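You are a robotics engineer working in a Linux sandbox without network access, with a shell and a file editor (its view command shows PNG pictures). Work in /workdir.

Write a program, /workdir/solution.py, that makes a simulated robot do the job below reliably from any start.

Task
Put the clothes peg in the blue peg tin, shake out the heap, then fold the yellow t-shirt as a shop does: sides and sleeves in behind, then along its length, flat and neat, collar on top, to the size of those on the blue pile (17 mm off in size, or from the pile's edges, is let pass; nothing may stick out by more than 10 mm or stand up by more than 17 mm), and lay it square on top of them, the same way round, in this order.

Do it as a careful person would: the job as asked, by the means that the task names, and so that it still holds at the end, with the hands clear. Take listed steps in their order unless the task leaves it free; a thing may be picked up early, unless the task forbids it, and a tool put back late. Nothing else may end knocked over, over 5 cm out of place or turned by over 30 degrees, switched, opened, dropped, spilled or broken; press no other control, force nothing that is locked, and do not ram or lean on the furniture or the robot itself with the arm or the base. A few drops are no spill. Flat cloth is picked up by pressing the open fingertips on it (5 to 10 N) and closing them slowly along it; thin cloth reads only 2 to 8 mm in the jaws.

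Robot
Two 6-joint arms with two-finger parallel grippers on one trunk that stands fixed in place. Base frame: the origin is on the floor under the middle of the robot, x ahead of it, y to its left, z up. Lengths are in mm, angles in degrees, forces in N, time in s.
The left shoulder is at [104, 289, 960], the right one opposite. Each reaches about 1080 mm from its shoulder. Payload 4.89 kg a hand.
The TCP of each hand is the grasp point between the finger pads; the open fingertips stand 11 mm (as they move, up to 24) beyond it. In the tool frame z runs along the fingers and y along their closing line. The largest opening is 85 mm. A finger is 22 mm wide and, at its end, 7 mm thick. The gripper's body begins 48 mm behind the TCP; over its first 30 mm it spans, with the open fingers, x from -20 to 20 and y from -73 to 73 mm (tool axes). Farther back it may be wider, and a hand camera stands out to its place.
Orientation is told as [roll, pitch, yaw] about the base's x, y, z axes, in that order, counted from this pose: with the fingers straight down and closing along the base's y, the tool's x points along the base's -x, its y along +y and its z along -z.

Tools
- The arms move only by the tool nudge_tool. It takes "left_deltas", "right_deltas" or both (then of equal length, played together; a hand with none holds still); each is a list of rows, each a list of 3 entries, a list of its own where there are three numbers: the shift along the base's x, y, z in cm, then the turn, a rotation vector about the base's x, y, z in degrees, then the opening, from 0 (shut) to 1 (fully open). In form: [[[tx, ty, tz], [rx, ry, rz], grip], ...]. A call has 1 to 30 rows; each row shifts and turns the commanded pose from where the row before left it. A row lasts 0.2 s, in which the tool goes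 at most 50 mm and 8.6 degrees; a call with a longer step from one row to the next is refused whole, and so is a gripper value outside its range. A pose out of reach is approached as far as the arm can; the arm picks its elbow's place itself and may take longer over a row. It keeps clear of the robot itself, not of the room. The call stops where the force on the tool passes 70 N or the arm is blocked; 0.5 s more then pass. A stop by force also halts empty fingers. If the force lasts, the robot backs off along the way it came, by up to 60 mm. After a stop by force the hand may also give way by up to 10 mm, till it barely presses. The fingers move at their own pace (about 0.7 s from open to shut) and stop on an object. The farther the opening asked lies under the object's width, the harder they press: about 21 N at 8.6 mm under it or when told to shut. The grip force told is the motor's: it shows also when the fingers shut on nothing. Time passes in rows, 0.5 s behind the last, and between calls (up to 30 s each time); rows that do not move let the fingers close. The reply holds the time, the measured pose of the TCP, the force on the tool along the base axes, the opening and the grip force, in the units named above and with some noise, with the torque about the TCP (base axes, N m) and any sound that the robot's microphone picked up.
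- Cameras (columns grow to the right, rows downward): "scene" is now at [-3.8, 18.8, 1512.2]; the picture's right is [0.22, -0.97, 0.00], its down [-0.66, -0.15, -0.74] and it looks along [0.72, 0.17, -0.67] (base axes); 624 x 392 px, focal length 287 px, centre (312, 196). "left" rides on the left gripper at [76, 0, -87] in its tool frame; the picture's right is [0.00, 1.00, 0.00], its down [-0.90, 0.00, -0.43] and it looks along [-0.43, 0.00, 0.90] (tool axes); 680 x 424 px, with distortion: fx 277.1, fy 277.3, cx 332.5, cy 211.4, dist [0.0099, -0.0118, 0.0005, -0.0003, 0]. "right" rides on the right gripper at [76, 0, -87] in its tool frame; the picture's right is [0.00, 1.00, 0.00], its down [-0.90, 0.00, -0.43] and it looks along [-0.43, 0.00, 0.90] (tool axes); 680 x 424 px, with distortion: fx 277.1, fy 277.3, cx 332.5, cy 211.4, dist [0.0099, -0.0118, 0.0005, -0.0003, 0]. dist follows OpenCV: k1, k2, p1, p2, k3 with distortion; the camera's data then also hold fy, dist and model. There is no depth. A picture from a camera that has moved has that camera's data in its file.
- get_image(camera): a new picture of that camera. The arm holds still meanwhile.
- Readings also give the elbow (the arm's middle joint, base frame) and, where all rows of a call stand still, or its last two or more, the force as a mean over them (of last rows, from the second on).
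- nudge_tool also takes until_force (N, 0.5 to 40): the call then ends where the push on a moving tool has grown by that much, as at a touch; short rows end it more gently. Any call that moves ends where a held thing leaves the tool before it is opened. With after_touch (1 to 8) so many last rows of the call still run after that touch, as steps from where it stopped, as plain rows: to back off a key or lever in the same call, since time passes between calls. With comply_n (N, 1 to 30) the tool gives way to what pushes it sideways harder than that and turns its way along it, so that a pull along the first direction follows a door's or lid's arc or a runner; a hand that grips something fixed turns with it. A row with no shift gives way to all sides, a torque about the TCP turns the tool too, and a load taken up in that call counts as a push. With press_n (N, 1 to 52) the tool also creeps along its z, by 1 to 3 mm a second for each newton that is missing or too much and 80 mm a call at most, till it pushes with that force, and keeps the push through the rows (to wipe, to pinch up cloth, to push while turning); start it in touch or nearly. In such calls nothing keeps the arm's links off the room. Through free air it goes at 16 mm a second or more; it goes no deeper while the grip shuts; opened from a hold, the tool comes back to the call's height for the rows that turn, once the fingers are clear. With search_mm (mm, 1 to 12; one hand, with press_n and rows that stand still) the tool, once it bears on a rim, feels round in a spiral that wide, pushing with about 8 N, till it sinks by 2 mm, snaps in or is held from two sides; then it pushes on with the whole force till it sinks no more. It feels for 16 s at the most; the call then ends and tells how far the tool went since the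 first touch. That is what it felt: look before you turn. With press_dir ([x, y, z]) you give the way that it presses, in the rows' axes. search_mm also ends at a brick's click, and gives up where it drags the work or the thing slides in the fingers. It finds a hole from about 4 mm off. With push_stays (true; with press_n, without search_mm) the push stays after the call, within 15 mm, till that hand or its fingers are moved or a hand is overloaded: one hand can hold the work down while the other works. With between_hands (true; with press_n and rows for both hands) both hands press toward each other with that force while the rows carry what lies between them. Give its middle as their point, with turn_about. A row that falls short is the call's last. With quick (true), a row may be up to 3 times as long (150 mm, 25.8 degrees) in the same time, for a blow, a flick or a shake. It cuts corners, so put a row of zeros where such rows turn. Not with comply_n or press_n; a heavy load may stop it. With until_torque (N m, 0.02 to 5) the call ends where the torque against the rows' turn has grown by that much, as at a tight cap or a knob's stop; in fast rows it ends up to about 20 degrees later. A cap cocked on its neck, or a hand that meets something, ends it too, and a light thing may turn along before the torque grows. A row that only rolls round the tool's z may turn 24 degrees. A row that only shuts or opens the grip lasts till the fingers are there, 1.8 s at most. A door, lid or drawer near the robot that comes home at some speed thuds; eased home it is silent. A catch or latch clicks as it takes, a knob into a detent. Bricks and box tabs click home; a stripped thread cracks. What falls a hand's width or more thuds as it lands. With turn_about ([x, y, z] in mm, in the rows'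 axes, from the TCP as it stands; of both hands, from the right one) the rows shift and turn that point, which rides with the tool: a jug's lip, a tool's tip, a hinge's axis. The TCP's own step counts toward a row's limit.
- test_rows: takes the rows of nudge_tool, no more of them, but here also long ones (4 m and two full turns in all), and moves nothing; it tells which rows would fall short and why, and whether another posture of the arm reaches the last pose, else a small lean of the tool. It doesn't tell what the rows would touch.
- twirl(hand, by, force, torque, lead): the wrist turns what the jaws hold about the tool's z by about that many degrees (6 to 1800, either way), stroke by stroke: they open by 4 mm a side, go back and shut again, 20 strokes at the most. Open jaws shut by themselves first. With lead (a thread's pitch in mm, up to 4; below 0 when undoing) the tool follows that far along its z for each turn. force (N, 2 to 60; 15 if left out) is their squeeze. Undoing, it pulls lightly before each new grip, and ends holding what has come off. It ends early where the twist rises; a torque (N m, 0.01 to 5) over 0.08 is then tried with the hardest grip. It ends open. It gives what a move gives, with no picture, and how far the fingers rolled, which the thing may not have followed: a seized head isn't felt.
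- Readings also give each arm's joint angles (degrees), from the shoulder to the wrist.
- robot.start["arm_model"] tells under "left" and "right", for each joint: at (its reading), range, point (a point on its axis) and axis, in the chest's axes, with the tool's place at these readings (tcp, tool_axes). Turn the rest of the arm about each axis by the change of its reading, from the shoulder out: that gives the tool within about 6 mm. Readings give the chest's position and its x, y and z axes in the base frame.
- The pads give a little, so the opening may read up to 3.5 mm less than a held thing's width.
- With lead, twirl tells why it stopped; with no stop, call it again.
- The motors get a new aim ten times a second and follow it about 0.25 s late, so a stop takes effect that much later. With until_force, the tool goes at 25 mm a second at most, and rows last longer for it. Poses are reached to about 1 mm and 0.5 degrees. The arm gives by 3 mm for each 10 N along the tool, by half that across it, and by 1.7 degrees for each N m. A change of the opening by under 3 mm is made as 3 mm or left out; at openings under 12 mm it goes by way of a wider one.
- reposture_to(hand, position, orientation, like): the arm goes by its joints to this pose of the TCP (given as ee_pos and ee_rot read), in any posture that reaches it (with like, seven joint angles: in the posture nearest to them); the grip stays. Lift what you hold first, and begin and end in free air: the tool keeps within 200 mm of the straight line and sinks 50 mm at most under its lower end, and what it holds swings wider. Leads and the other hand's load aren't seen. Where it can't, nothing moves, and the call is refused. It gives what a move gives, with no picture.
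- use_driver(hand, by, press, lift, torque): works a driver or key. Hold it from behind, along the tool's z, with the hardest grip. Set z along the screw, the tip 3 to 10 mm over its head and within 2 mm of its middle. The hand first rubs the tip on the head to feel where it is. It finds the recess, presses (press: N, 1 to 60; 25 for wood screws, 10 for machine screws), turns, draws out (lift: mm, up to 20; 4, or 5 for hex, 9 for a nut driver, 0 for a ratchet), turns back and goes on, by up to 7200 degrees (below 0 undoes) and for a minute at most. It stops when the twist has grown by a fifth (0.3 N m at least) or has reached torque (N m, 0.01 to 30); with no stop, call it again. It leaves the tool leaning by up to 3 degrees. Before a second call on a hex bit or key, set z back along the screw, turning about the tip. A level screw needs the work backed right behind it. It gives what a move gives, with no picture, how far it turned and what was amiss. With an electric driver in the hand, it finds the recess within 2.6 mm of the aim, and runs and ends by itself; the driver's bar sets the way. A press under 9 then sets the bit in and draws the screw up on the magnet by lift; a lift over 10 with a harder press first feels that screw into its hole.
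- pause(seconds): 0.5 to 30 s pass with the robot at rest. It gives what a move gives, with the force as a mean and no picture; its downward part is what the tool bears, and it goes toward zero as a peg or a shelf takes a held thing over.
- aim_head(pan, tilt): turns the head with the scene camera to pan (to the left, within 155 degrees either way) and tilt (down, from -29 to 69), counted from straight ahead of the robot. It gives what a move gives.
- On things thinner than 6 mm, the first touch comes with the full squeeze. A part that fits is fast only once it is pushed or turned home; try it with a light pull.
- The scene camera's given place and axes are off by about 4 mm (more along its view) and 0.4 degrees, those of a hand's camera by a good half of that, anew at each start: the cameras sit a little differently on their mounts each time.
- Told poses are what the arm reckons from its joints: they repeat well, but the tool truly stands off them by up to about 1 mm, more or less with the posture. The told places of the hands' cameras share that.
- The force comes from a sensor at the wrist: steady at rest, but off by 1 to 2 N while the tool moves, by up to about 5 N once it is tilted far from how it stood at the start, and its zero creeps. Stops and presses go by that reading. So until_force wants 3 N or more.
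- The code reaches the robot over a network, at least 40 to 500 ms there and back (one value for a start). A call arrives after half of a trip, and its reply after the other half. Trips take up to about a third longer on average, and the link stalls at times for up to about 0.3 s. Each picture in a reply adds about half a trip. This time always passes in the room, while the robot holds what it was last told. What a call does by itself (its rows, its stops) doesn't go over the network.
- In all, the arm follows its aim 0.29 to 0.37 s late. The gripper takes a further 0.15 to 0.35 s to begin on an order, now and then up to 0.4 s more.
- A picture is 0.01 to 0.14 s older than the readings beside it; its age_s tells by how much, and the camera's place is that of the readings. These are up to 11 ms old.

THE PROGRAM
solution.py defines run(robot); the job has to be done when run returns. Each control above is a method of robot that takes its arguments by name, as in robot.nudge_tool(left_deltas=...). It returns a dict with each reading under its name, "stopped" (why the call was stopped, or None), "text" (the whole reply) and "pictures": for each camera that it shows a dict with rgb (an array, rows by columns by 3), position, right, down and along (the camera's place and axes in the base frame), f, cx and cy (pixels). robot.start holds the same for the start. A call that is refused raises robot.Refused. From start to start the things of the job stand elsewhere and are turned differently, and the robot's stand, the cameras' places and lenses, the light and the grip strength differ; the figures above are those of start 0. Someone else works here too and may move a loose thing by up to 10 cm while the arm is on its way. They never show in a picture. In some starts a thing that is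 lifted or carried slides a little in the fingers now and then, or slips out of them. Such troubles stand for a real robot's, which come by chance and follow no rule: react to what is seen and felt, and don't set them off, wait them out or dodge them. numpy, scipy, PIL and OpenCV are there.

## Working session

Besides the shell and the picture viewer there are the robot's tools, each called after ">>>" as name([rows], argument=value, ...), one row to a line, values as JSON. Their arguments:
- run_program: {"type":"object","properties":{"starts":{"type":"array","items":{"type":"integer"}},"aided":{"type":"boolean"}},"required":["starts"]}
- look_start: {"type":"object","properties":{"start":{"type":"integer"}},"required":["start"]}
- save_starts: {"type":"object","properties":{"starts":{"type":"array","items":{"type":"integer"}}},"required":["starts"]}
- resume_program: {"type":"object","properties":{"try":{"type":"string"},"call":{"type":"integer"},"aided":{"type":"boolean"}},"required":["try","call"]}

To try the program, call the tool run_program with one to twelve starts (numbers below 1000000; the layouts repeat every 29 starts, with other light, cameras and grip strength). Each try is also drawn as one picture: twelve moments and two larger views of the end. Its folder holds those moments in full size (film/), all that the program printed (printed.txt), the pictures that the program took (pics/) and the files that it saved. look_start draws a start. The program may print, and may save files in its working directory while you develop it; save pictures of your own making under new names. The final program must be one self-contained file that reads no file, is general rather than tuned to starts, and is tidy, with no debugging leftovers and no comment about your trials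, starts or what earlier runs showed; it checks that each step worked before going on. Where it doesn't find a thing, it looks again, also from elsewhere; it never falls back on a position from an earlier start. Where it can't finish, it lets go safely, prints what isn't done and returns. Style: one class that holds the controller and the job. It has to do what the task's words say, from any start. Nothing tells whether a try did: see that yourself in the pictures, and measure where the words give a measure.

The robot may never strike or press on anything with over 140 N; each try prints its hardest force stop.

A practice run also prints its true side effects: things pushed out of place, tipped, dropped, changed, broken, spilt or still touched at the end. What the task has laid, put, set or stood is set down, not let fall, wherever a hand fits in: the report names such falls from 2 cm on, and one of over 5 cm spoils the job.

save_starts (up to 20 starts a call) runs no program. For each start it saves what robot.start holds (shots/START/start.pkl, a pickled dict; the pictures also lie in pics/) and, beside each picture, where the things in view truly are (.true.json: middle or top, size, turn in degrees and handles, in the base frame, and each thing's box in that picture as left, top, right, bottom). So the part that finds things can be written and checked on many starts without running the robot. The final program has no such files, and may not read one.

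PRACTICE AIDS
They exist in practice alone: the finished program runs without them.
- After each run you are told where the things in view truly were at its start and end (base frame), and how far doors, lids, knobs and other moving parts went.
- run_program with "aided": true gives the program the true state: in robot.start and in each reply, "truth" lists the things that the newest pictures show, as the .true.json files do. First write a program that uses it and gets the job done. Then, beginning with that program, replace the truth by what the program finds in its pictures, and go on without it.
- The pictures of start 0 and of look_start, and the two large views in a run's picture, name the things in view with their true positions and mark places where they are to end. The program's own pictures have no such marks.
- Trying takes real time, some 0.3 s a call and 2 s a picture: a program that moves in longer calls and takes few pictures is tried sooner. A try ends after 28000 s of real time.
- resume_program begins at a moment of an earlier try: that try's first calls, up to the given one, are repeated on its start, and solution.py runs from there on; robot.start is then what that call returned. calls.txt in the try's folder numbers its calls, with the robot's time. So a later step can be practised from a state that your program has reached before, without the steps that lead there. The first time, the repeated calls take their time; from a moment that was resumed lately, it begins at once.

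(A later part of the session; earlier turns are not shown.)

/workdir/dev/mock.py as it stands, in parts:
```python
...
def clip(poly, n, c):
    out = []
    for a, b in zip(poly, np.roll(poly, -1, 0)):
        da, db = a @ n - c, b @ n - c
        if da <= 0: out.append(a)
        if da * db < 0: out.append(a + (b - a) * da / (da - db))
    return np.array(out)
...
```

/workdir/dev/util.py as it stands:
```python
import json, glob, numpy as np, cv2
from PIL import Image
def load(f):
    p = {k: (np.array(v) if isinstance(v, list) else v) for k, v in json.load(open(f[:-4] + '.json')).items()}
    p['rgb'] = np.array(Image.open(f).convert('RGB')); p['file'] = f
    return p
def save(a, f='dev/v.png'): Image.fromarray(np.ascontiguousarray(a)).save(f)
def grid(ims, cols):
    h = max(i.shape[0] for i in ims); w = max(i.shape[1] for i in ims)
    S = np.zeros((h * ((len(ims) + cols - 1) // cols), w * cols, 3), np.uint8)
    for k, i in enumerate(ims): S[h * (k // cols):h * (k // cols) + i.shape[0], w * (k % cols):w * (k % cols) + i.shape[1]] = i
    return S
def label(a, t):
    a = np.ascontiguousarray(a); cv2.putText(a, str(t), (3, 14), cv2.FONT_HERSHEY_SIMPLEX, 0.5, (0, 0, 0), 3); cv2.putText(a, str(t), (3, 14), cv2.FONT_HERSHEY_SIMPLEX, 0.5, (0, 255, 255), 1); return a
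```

>>> run_program(starts=[0,1,6,5,2,11,8,7,15,3,12,21], aided=true)

```text
start 0: the program ran to its end; ended at 252 s after 97 calls; force stops 0; side effects: none; picture: runs/011_start0/film.png
truly, at the start (base frame, mm): clothes peg middle [817.0, 438.0, 745.0], turned -122.0 degrees; peg tin top [920.0, 540.0, 744.0], turned -90.0 degrees; yellow t-shirt middle [807.0, 36.0, 772.0], its own corners (two of the hem, then the upper outer ends) [[886.0, 40.0, 741.0], [814.0, 31.0, 741.0], [758.0, 134.0, 741.0], [862.0, -41.0, 741.0]], the middle of its top edge [723.0, 58.0, 745.0], 21% lying open
truly, at the end (base frame, mm): clothes peg middle [919.0, 541.0, 749.0], turned -90.0 degrees; peg tin top [920.0, 540.0, 744.0], turned -90.0 degrees; yellow t-shirt middle [821.0, 218.0, 747.0], its own corners (two of the hem, then the upper outer ends) [[915.0, -19.0, 745.0], [624.0, 34.0, 746.0], [734.0, 283.0, 766.0], [1008.0, 258.0, 744.0]], the middle of its top edge [852.0, 402.0, 742.0], 81% lying open
truly, parts that move: pizza box lid flap turns from 90 (shut) to 0 (open) degrees: 0 at the start, 0 to 0 on the way, 0 at the end; pizza box lid turns from 90 (shut) to 0 (open) degrees: 0 at the start, 0 to 0 on the way, 0 at the end; pizza box right lid wing turns from 90 (shut) to 0 (open) degrees: 0 at the start, 0 to 0 on the way, 0 at the end; pizza box left lid wing turns from 90 (shut) to 0 (open) degrees: 0 at the start, 0 to 0 on the way, 0 at the end
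FAILED lay_by_shoulders RuntimeError('the cloth is out of reach')

start 1: the program ran to its end; ended at 253 s after 106 calls; force stops 0; side effects: none; picture: runs/011_start1/film.png
truly, at the start (base frame, mm): clothes peg middle [792.0, 417.0, 745.0], turned -99.0 degrees; peg tin top [920.0, 540.0, 744.0], turned -90.0 degrees; yellow t-shirt middle [813.0, 54.0, 772.0], its own corners (two of the hem, then the upper outer ends) [[734.0, 50.0, 741.0], [806.0, 59.0, 741.0], [862.0, -44.0, 741.0], [758.0, 131.0, 741.0]], the middle of its top edge [897.0, 32.0, 745.0], 20% lying open
truly, at the end (base frame, mm): clothes peg middle [920.0, 543.0, 749.0], turned -90.0 degrees; peg tin top [920.0, 540.0, 744.0], turned -90.0 degrees; yellow t-shirt middle [653.0, 137.0, 746.0], its own corners (two of the hem, then the upper outer ends) [[788.0, 201.0, 746.0], [581.0, 384.0, 700.0], [831.0, 220.0, 742.0], [642.0, -101.0, 758.0]], the middle of its top edge [695.0, 15.0, 741.0], 52% lying open
truly, parts that move: pizza box lid flap turns from 90 (shut) to 0 (open) degrees: 0 at the start, 0 to 0 on the way, 0 at the end; pizza box lid turns from 90 (shut) to 0 (open) degrees: 0 at the start, 0 to 0 on the way, 0 at the end; pizza box right lid wing turns from 90 (shut) to 0 (open) degrees: 0 at the start, 0 to 0 on the way, 0 at the end; pizza box left lid wing turns from 90 (shut) to 0 (open) degrees: 0 at the start, 0 to 0 on the way, 0 at the end
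FAILED shake_out TimeoutError()

start 6: the program ran to its end; ended at 125 s after 69 calls; force stops 0; side effects: cook tee is still touched; picture: runs/011_start6/film.png
truly, at the start (base frame, mm): clothes peg middle [865.0, 429.0, 745.0], turned -88.0 degrees; peg tin top [920.0, 540.0, 744.0], turned -90.0 degrees; yellow t-shirt middle [810.0, 58.0, 775.0], its own corners (two of the hem, then the upper outer ends) [[817.0, 102.0, 741.0], [837.0, 52.0, 742.0], [820.0, -58.0, 741.0], [752.0, 98.0, 741.0]], the middle of its top edge [809.0, 29.0, 796.0], 18% lying open
truly, at the end (base frame, mm): clothes peg middle [919.0, 539.0, 749.0], turned -90.0 degrees; peg tin top [920.0, 540.0, 744.0], turned -90.0 degrees; yellow t-shirt middle [668.0, 140.0, 751.0], its own corners (two of the hem, then the upper outer ends) [[593.0, -83.0, 742.0], [669.0, -42.0, 742.0], [736.0, 278.0, 741.0], [834.0, 131.0, 746.0]], the middle of its top edge [675.0, 331.0, 751.0], 42% lying open; folded blue t-shirt middle [861.0, -298.0, 750.0], turned -74.0 degrees; folded blue t-shirt middle [852.0, -308.0, 771.0], turned -71.0 degrees
truly, parts that move: pizza box lid flap turns from 90 (shut) to 0 (open) degrees: 0 at the start, 0 to 0 on the way, 0 at the end; pizza box lid turns from 90 (shut) to 0 (open) degrees: 0 at the start, 0 to 0 on the way, 0 at the end; pizza box right lid wing turns from 90 (shut) to 0 (open) degrees: 0 at the start, 0 to 0 on the way, 0 at the end; pizza box left lid wing turns from 90 (shut) to 0 (open) degrees: 0 at the start, 0 to 0 on the way, 0 at the end
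FAILED shake_out RuntimeError('a move was cut short: stopped in row 3 (right hand): the held thing left the

start 5: the program ran to its end; ended at 251 s after 103 calls; force stops 0; side effects: cook tee is still touched; picture: runs/011_start5/film.png
truly, at the start (base frame, mm): clothes peg middle [929.0, 383.0, 745.0], turned -76.0 degrees; peg tin top [920.0, 540.0, 744.0], turned -90.0 degrees; yellow t-shirt middle [807.0, 36.0, 772.0], its own corners (two of the hem, then the upper outer ends) [[886.0, 40.0, 741.0], [814.0, 31.0, 741.0], [758.0, 134.0, 741.0], [862.0, -41.0, 741.0]], the middle of its top edge [723.0, 58.0, 745.0], 21% lying open; folded blue t-shirt middle [747.0, -334.0, 771.0], turned -88.0 degrees
truly, at the end (base frame, mm): clothes peg middle [917.0, 539.0, 749.0], turned -90.0 degrees; peg tin top [920.0, 540.0, 744.0], turned -90.0 degrees; yellow t-shirt middle [775.0, 88.0, 1135.0], its own corners (two of the hem, then the upper outer ends) [[800.0, 160.0, 1044.0], [749.0, 33.0, 893.0], [769.0, 145.0, 961.0], [803.0, 62.0, 1385.0]], the middle of its top edge [719.0, 93.0, 1202.0], 12% lying open; folded blue t-shirt middle [747.0, -334.0, 771.0], turned -88.0 degrees; folded blue t-shirt middle [757.0, -330.0, 750.0], turned -91.0 degrees
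truly, parts that move: pizza box lid flap turns from 90 (shut) to 0 (open) degrees: 0 at the start, 0 to 0 on the way, 0 at the end; pizza box lid turns from 90 (shut) to 0 (open) degrees: 0 at the start, 0 to 0 on the way, 0 at the end; pizza box right lid wing turns from 90 (shut) to 0 (open) degrees: 0 at the start, 0 to 0 on the way, 0 at the end
FAILED shake_out TimeoutError()

start 2: the program ran to its end; ended at 256 s after 115 calls; force stops 0; side effects: cook tee is still touched; picture: runs/011_start2/film.png
truly, at the start (base frame, mm): clothes peg middle [784.0, 458.0, 745.0], turned -87.0 degrees; peg tin top [920.0, 540.0, 744.0], turned -90.0 degrees; yellow t-shirt middle [813.0, 54.0, 772.0], its own corners (two of the hem, then the upper outer ends) [[734.0, 50.0, 741.0], [806.0, 59.0, 741.0], [862.0, -44.0, 741.0], [758.0, 131.0, 741.0]], the middle of its top edge [897.0, 32.0, 745.0], 20% lying open
truly, at the end (base frame, mm): clothes peg middle [918.0, 539.0, 749.0], turned -90.0 degrees; peg tin top [920.0, 540.0, 744.0], turned -90.0 degrees; yellow t-shirt middle [741.0, 114.0, 747.0], its own corners (two of the hem, then the upper outer ends) [[577.0, 332.0, 722.0], [876.0, 327.0, 751.0], [905.0, 3.0, 741.0], [587.0, 65.0, 741.0]], the middle of its top edge [739.0, -43.0, 742.0], 79% lying open; folded blue t-shirt middle [851.0, -299.0, 750.0], turned -97.0 degrees; folded blue t-shirt middle [841.0, -298.0, 771.0], turned -94.0 degrees
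truly, parts that move: pizza box lid flap turns from 90 (shut) to 0 (open) degrees: 0 at the start, 0 to 0 on the way, 0 at the end; pizza box lid turns from 90 (shut) to 0 (open) degrees: 0 at the start, 0 to 0 on the way, 0 at the end; pizza box right lid wing turns from 90 (shut) to 0 (open) degrees: 0 at the start, 0 to 0 on the way, 0 at the end; pizza box left lid wing turns from 90 (shut) to 0 (open) degrees: 0 at the start, 0 to 0 on the way, 0 at the end
FAILED lay_by_shoulders TimeoutError()

start 11: the program ran to its end; ended at 256 s after 126 calls; force stops 0; side effects: cook tee is still touched; picture: runs/011_start11/film.png
truly, at the start (base frame, mm): clothes peg middle [787.0, 456.0, 745.0], turned -67.0 degrees; peg tin top [920.0, 540.0, 744.0], turned -90.0 degrees; yellow t-shirt middle [810.0, 32.0, 775.0], its own corners (two of the hem, then the upper outer ends) [[803.0, -12.0, 741.0], [783.0, 38.0, 742.0], [800.0, 148.0, 741.0], [868.0, -8.0, 741.0]], the middle of its top edge [811.0, 62.0, 796.0], 18% lying open; folded blue t-shirt middle [758.0, -248.0, 771.0], turned -85.0 degrees; folded blue t-shirt middle [770.0, -240.0, 750.0], turned -87.0 degrees; blue peg tin middle [920.0, 540.0, 755.0], turned -90.0 degrees
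truly, at the end (base frame, mm): clothes peg middle [919.0, 539.0, 749.0], turned -90.0 degrees; peg tin top [920.0, 540.0, 744.0], turned -90.0 degrees; yellow t-shirt middle [703.0, 154.0, 747.0], its own corners (two of the hem, then the upper outer ends) [[802.0, 191.0, 753.0], [603.0, 400.0, 748.0], [889.0, 272.0, 743.0], [637.0, -94.0, 752.0]], the middle of its top edge [806.0, 36.0, 743.0], 57% lying open; folded blue t-shirt middle [770.0, -240.0, 750.0], turned -87.0 degrees; folded blue t-shirt middle [758.0, -248.0, 771.0], turned -85.0 degrees; blue peg tin middle [920.0, 540.0, 755.0], turned -90.0 degrees; red napkin middle [1131.0, 476.0, 758.0], its own corners [[1149.0, 469.0, 748.0], [1183.0, 395.0, 750.0], [1109.0, 361.0, 741.0], [1029.0, 578.0, 741.0]], 33% lying open
truly, parts that move: pizza box lid flap turns from 90 (shut) to 0 (open) degrees: 0 at the start, 0 to 0 on the way, 0 at the end; pizza box lid turns from 90 (shut) to 0 (open) degrees: 0 at the start, 0 to 0 on the way, 0 at the end; pizza box right lid wing turns from 90 (shut) to 0 (open) degrees: 0 at the start, 0 to 0 on the way, 0 at the end; pizza box left lid wing turns from 90 (shut) to 0 (open) degrees: 0 at the start, 0 to 0 on the way, 0 at the end
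FAILED lay_by_shoulders TimeoutError()

start 8: the program ran to its end; ended at 226 s after 102 calls; force stops 0; side effects: cook tee is still touched; picture: runs/011_start8/film.png
truly, at the start (base frame, mm): clothes peg middle [900.0, 415.0, 745.0], turned -106.0 degrees; peg tin top [920.0, 540.0, 744.0], turned -90.0 degrees; yellow t-shirt middle [807.0, 36.0, 772.0], its own corners (two of the hem, then the upper outer ends) [[886.0, 40.0, 741.0], [814.0, 31.0, 741.0], [758.0, 134.0, 741.0], [862.0, -41.0, 741.0]], the middle of its top edge [723.0, 58.0, 745.0], 21% lying open; folded blue t-shirt middle [781.0, -363.0, 771.0], turned -109.0 degrees
truly, at the end (base frame, mm): clothes peg middle [918.0, 539.0, 749.0], turned -90.0 degrees; peg tin top [920.0, 540.0, 744.0], turned -90.0 degrees; yellow t-shirt middle [637.0, 212.0, 753.0], its own corners (two of the hem, then the upper outer ends) [[566.0, 417.0, 743.0], [773.0, 227.0, 742.0], [650.0, -55.0, 748.0], [631.0, 383.0, 741.0]], the middle of its top edge [622.0, 151.0, 742.0], 34% lying open; blue peg tin middle [920.0, 540.0, 755.0], turned -90.0 degrees; red fry carton middle [860.0, 740.0, 752.0], turned -90.0 degrees
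truly, parts that move: pizza box lid flap turns from 90 (shut) to 0 (open) degrees: 0 at the start, 0 to 0 on the way, 0 at the end; pizza box lid turns from 90 (shut) to 0 (open) degrees: 0 at the start, 0 to 0 on the way, 0 at the end; pizza box right lid wing turns from 90 (shut) to 0 (open) degrees: 0 at the start, 0 to 0 on the way, 0 at the end
FAILED lay_by_shoulders RuntimeError('a pinch caught no cloth')

start 7: the program ran to its end; ended at 77 s after 39 calls; force stops 0; side effects: cook tee is still touched; picture: runs/011_start7/film.png
truly, at the start (base frame, mm): clothes peg middle [836.0, 448.0, 745.0], turned -110.0 degrees; peg tin top [920.0, 540.0, 744.0], turned -90.0 degrees; yellow t-shirt middle [810.0, 58.0, 775.0], its own corners (two of the hem, then the upper outer ends) [[817.0, 102.0, 741.0], [837.0, 52.0, 742.0], [820.0, -58.0, 741.0], [752.0, 98.0, 741.0]], the middle of its top edge [809.0, 29.0, 796.0], 18% lying open; folded blue t-shirt middle [789.0, -245.0, 771.0], turned -115.0 degrees; folded blue t-shirt middle [798.0, -240.0, 750.0], turned -117.0 degrees
truly, at the end (base frame, mm): clothes peg middle [920.0, 541.0, 749.0], turned -91.0 degrees; peg tin top [920.0, 540.0, 744.0], turned -90.0 degrees; yellow t-shirt middle [654.0, 153.0, 744.0], its own corners (two of the hem, then the upper outer ends) [[592.0, 408.0, 745.0], [785.0, 180.0, 752.0], [625.0, -86.0, 756.0], [829.0, 236.0, 748.0]], the middle of its top edge [705.0, 16.0, 742.0], 52% lying open; folded blue t-shirt middle [789.0, -245.0, 771.0], turned -115.0 degrees; folded blue t-shirt middle [798.0, -240.0, 750.0], turned -117.0 degrees; blue peg tin middle [920.0, 540.0, 755.0], turned -90.0 degrees
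truly, parts that move: pizza box lid flap turns from 90 (shut) to 0 (open) degrees: 0 at the start, 0 to 0 on the way, 0 at the end; pizza box lid turns from 90 (shut) to 0 (open) degrees: 0 at the start, 0 to 0 on the way, 0 at the end; pizza box right lid wing turns from 90 (shut) to 0 (open) degrees: 0 at the start, 0 to 0 on the way, 0 at the end
FAILED lay_by_shoulders RuntimeError('a pinch caught no cloth')

start 15: the program ran to its end; ended at 251 s after 109 calls; force stops 0; side effects: cook tee is still touched; picture: runs/011_start15/film.png
truly, at the start (base frame, mm): clothes peg middle [824.0, 456.0, 745.0], turned -116.0 degrees; peg tin top [920.0, 540.0, 744.0], turned -90.0 degrees; yellow t-shirt middle [810.0, 32.0, 775.0], its own corners (two of the hem, then the upper outer ends) [[803.0, -12.0, 741.0], [783.0, 38.0, 742.0], [800.0, 148.0, 741.0], [868.0, -8.0, 741.0]], the middle of its top edge [811.0, 62.0, 796.0], 18% lying open
truly, at the end (base frame, mm): clothes peg middle [920.0, 539.0, 749.0], turned -90.0 degrees; peg tin top [920.0, 540.0, 744.0], turned -90.0 degrees; yellow t-shirt middle [762.0, 105.0, 742.0], its own corners (two of the hem, then the upper outer ends) [[636.0, 321.0, 749.0], [929.0, 318.0, 754.0], [985.0, -6.0, 744.0], [564.0, -6.0, 675.0]], the middle of its top edge [749.0, -67.0, 746.0], 84% lying open; folded blue t-shirt middle [839.0, -303.0, 750.0], turned -123.0 degrees; folded blue t-shirt middle [831.0, -306.0, 771.0], turned -121.0 degrees
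truly, parts that move: pizza box lid flap turns from 90 (shut) to 0 (open) degrees: 0 at the start, 0 to 0 on the way, 0 at the end; pizza box lid turns from 90 (shut) to 0 (open) degrees: 0 at the start, 0 to 0 on the way, 0 at the end; pizza box right lid wing turns from 90 (shut) to 0 (open) degrees: 0 at the start, 0 to 0 on the way, 0 at the end; pizza box left lid wing turns from 90 (shut) to 0 (open) degrees: 0 at the start, 0 to 0 on the way, 0 at the end
FAILED lay_by_shoulders TimeoutError()

start 3: the program ran to its end; ended at 253 s after 104 calls; force stops 0; side effects: cook tee is still touched; picture: runs/011_start3/film.png
truly, at the start (base frame, mm): clothes peg middle [861.0, 412.0, 745.0], turned -111.0 degrees; peg tin top [920.0, 540.0, 744.0], turned -90.0 degrees; yellow t-shirt middle [813.0, 54.0, 772.0], its own corners (two of the hem, then the upper outer ends) [[734.0, 50.0, 741.0], [806.0, 59.0, 741.0], [862.0, -44.0, 741.0], [758.0, 131.0, 741.0]], the middle of its top edge [897.0, 32.0, 745.0], 20% lying open
truly, at the end (base frame, mm): clothes peg middle [921.0, 541.0, 749.0], turned -90.0 degrees; peg tin top [920.0, 540.0, 744.0], turned -90.0 degrees; yellow t-shirt middle [711.0, 5.0, 751.0], its own corners (two of the hem, then the upper outer ends) [[558.0, 30.0, 636.0], [652.0, 100.0, 742.0], [967.0, -46.0, 745.0], [629.0, 4.0, 744.0]], the middle of its top edge [750.0, 58.0, 761.0], 28% lying open; folded blue t-shirt middle [814.0, -362.0, 750.0], turned -70.0 degrees; folded blue t-shirt middle [806.0, -370.0, 771.0], turned -68.0 degrees
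truly, parts that move: pizza box lid flap turns from 90 (shut) to 0 (open) degrees: 0 at the start, 0 to 0 on the way, 0 at the end; pizza box lid turns from 90 (shut) to 0 (open) degrees: 0 at the start, 0 to 0 on the way, 0 at the end; pizza box right lid wing turns from 90 (shut) to 0 (open) degrees: 0 at the start, 0 to 0 on the way, 0 at the end
FAILED lay_by_shoulders TimeoutError()

start 12: the program ran to its end; ended at 42 s after 23 calls; force stops 0; side effects: none; picture: runs/011_start12/film.png
truly, at the start (base frame, mm): clothes peg middle [834.0, 451.0, 745.0], turned -114.0 degrees; peg tin top [920.0, 540.0, 744.0], turned -90.0 degrees; yellow t-shirt middle [810.0, 58.0, 775.0], its own corners (two of the hem, then the upper outer ends) [[817.0, 102.0, 741.0], [837.0, 52.0, 742.0], [820.0, -58.0, 741.0], [752.0, 98.0, 741.0]], the middle of its top edge [809.0, 29.0, 796.0], 18% lying open; folded blue t-shirt middle [844.0, -220.0, 771.0], turned -100.0 degrees; folded blue t-shirt middle [854.0, -223.0, 750.0], turned -103.0 degrees; blue peg tin middle [920.0, 540.0, 755.0], turned -90.0 degrees
truly, at the end (base frame, mm): clothes peg middle [919.0, 541.0, 749.0], turned -90.0 degrees; peg tin top [920.0, 540.0, 744.0], turned -90.0 degrees; yellow t-shirt middle [809.0, 52.0, 771.0], its own corners (two of the hem, then the upper outer ends) [[817.0, 102.0, 741.0], [837.0, 52.0, 742.0], [819.0, -72.0, 745.0], [752.0, 98.0, 741.0]], the middle of its top edge [805.0, 11.0, 777.0], 19% lying open; folded blue t-shirt middle [844.0, -220.0, 771.0], turned -100.0 degrees; folded blue t-shirt middle [854.0, -223.0, 750.0], turned -103.0 degrees
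truly, parts that move: pizza box lid flap turns from 90 (shut) to 0 (open) degrees: 0 at the start, 0 to 0 on the way, 0 at the end; pizza box lid turns from 90 (shut) to 0 (open) degrees: 0 at the start, 0 to 0 on the way, 0 at the end; pizza box right lid wing turns from 90 (shut) to 0 (open) degrees: 0 at the start, 0 to 0 on the way, 0 at the end; pizza box left lid wing turns from 90 (shut) to 0 (open) degrees: 0 at the start, 0 to 0 on the way, 0 at the end
FAILED shake_out RuntimeError('something slipped out of the fingers')

start 21: the program ran to its end; ended at 184 s after 85 calls; force stops 0; side effects: cook tee is still touched; picture: runs/011_start21/film.png
truly, at the start (base frame, mm): clothes peg middle [823.0, 451.0, 745.0], turned -100.0 degrees; peg tin top [920.0, 540.0, 744.0], turned -90.0 degrees; yellow t-shirt middle [810.0, 32.0, 775.0], its own corners (two of the hem, then the upper outer ends) [[803.0, -12.0, 741.0], [783.0, 38.0, 742.0], [800.0, 148.0, 741.0], [868.0, -8.0, 741.0]], the middle of its top edge [811.0, 62.0, 796.0], 18% lying open; blue peg tin middle [920.0, 540.0, 755.0], turned -90.0 degrees
truly, at the end (base frame, mm): clothes peg middle [920.0, 537.0, 749.0], turned -90.0 degrees; peg tin top [920.0, 540.0, 744.0], turned -90.0 degrees; yellow t-shirt middle [645.0, 69.0, 761.0], its own corners (two of the hem, then the upper outer ends) [[632.0, 113.0, 741.0], [653.0, 203.0, 742.0], [668.0, -4.0, 741.0], [732.0, 100.0, 743.0]], the middle of its top edge [657.0, -44.0, 787.0], 28% lying open; folded blue t-shirt middle [868.0, -356.0, 750.0], turned -67.0 degrees; folded blue t-shirt middle [860.0, -361.0, 771.0], turned -65.0 degrees; blue peg tin middle [920.0, 540.0, 755.0], turned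 -90.0 degrees
truly, parts that move: pizza box lid flap turns from 90 (shut) to 0 (open) degrees: 0 at the start, 0 to 0 on the way, 0 at the end; pizza box lid turns from 90 (shut) to 0 (open) degrees: 0 at the start, 0 to 0 on the way, 0 at the end; pizza box right lid wing turns from 90 (shut) to 0 (open) degrees: 0 at the start, 0 to 0 on the way, 0 at the end; pizza box left lid wing turns from 90 (shut) to 0 (open) degrees: 0 at the start, 0 to 0 on the way, 0 at the end
FAILED lay_by_shoulders RuntimeError('a pinch caught no cloth')
```

```bash
cd /workdir; cat > dev/looks.py <<'E'
import sys; sys.path.insert(0,'/workdir')
exec(open('dev/util.py').read())
run=sys.argv[1]; starts=sys.argv[2].split(','); first=int(sys.argv[3]) if len(sys.argv)>3 else 1; sc=float(sys.argv[4]) if len(sys.argv)>4 else .8; cols=int(sys.argv[5]) if len(sys.argv)>5 else 7
rows=[]
for s in starts:
    ims=[]
    for f in sorted(glob.glob(f'runs/{run}_start{s}/look_*.npz'))[first:]:
        z=np.load(f); im=z['im'].astype(np.float32); im=np.clip(im*min(2.2,200/np.median(im[z['cloth']][:,0])),0,255).astype(np.uint8); im[~z['cloth']]//=2
        im=cv2.resize(im[20:310,240:580][::-1,::-1],None,fx=sc,fy=sc,interpolation=cv2.INTER_AREA)
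        ims.append(label(im,f"{s} {f[-7:-4]} {str(z['stage'])[:10]}"))
    rows+=ims
save(grid(rows,cols))
E
python dev/looks.py 011 0,1,6,5,2,11,8,7,15,3,12,21 1 .7 8
```

```text
(no output)
```

View /workdir/dev/v.png

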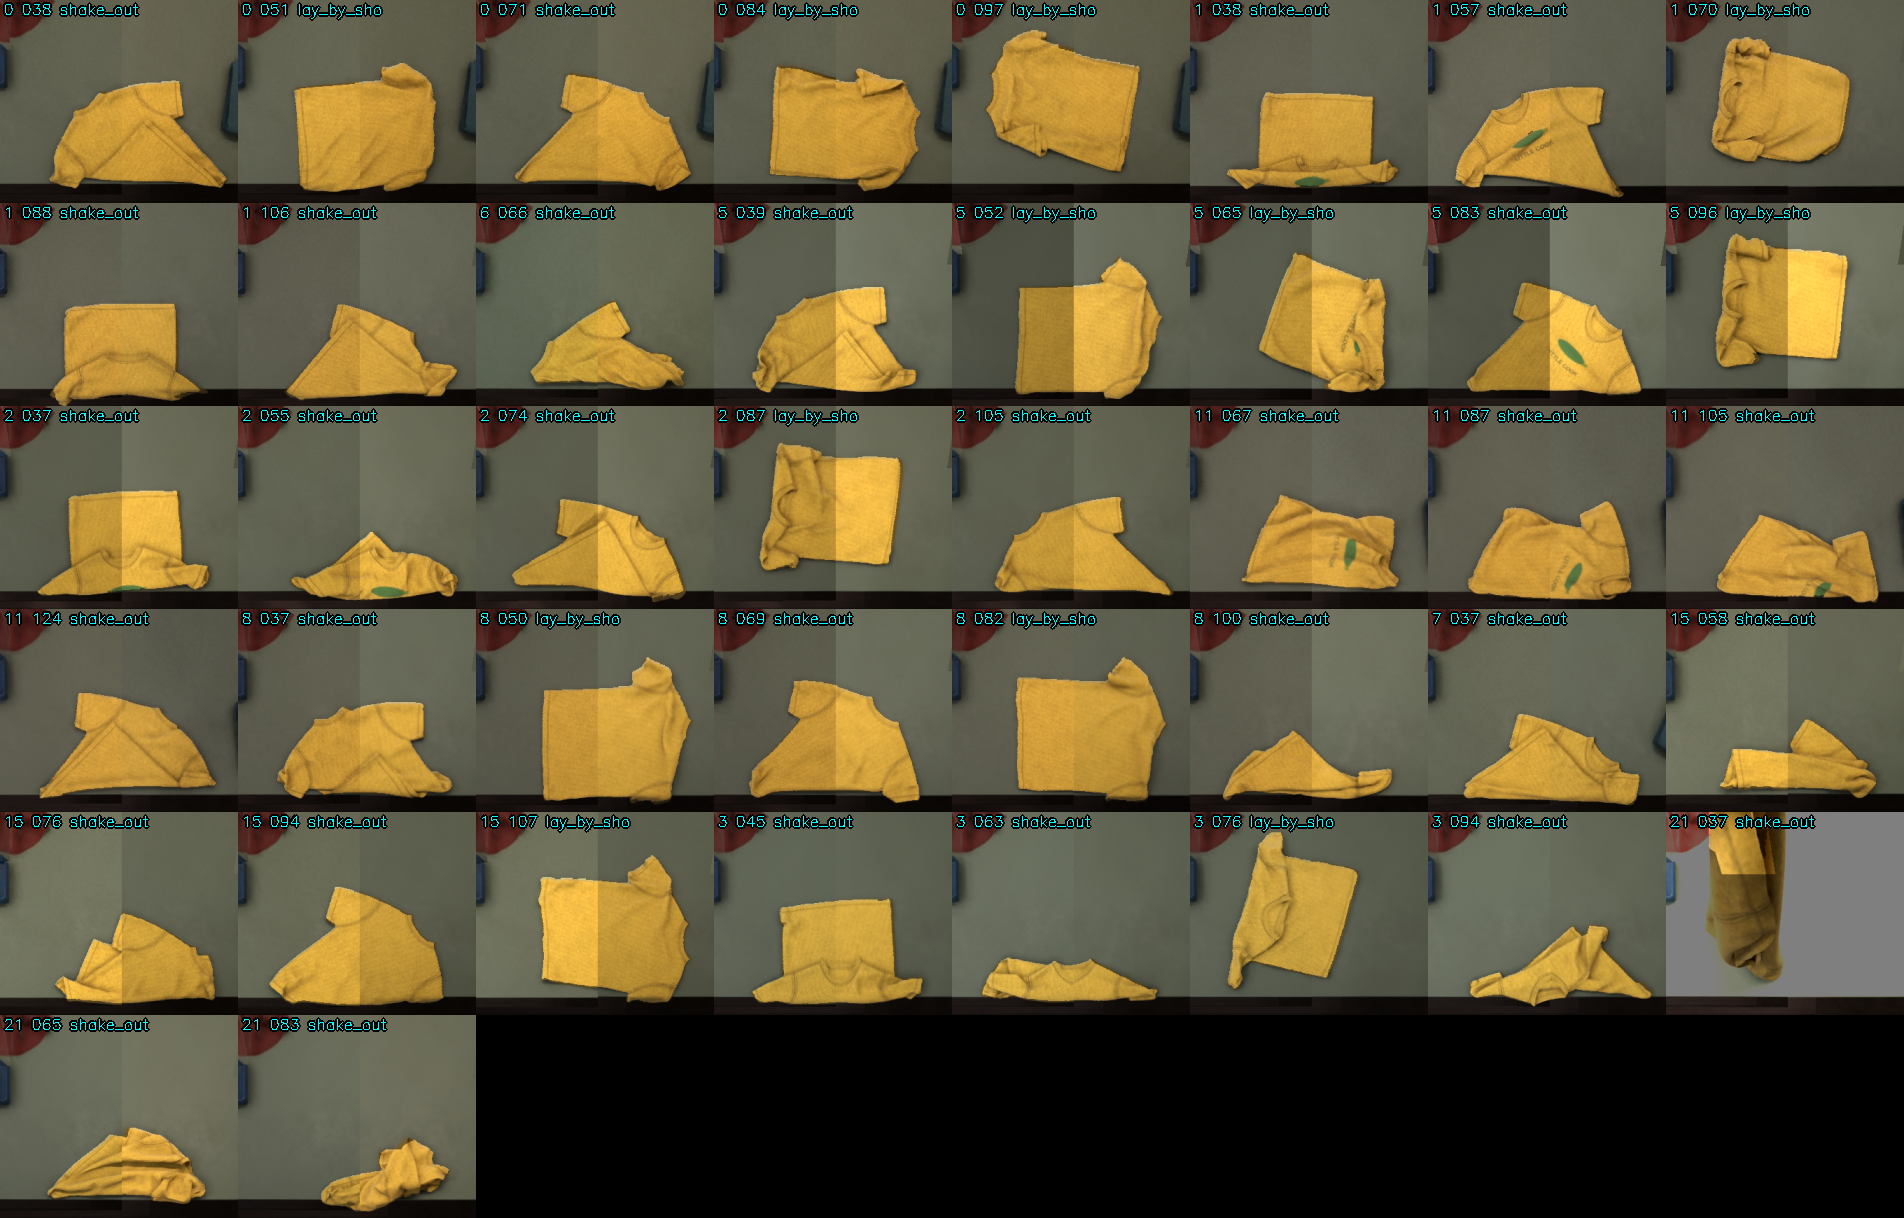

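```bash
cd /workdir && ls && wc -l dev/*.py
```

```text
__pycache__
dev
pics
runs
shots
solution.py
start0
   163 dev/base.py
     8 dev/build.py
    13 dev/col.py
    17 dev/e1.py
    47 dev/e2.py
    82 dev/e3.py
    21 dev/e4.py
   106 dev/e5.py
   269 dev/last_e5.py
    17 dev/list.py
    12 dev/looks.py
    97 dev/mock.py
    74 dev/p1.py
    10 dev/sheet.py
   840 dev/src.py
     8 dev/t1.py
     7 dev/t2.py
    16 dev/t3.py
    69 dev/tail.py
    14 dev/util.py
     2 dev/variant.py
  1892 total
```

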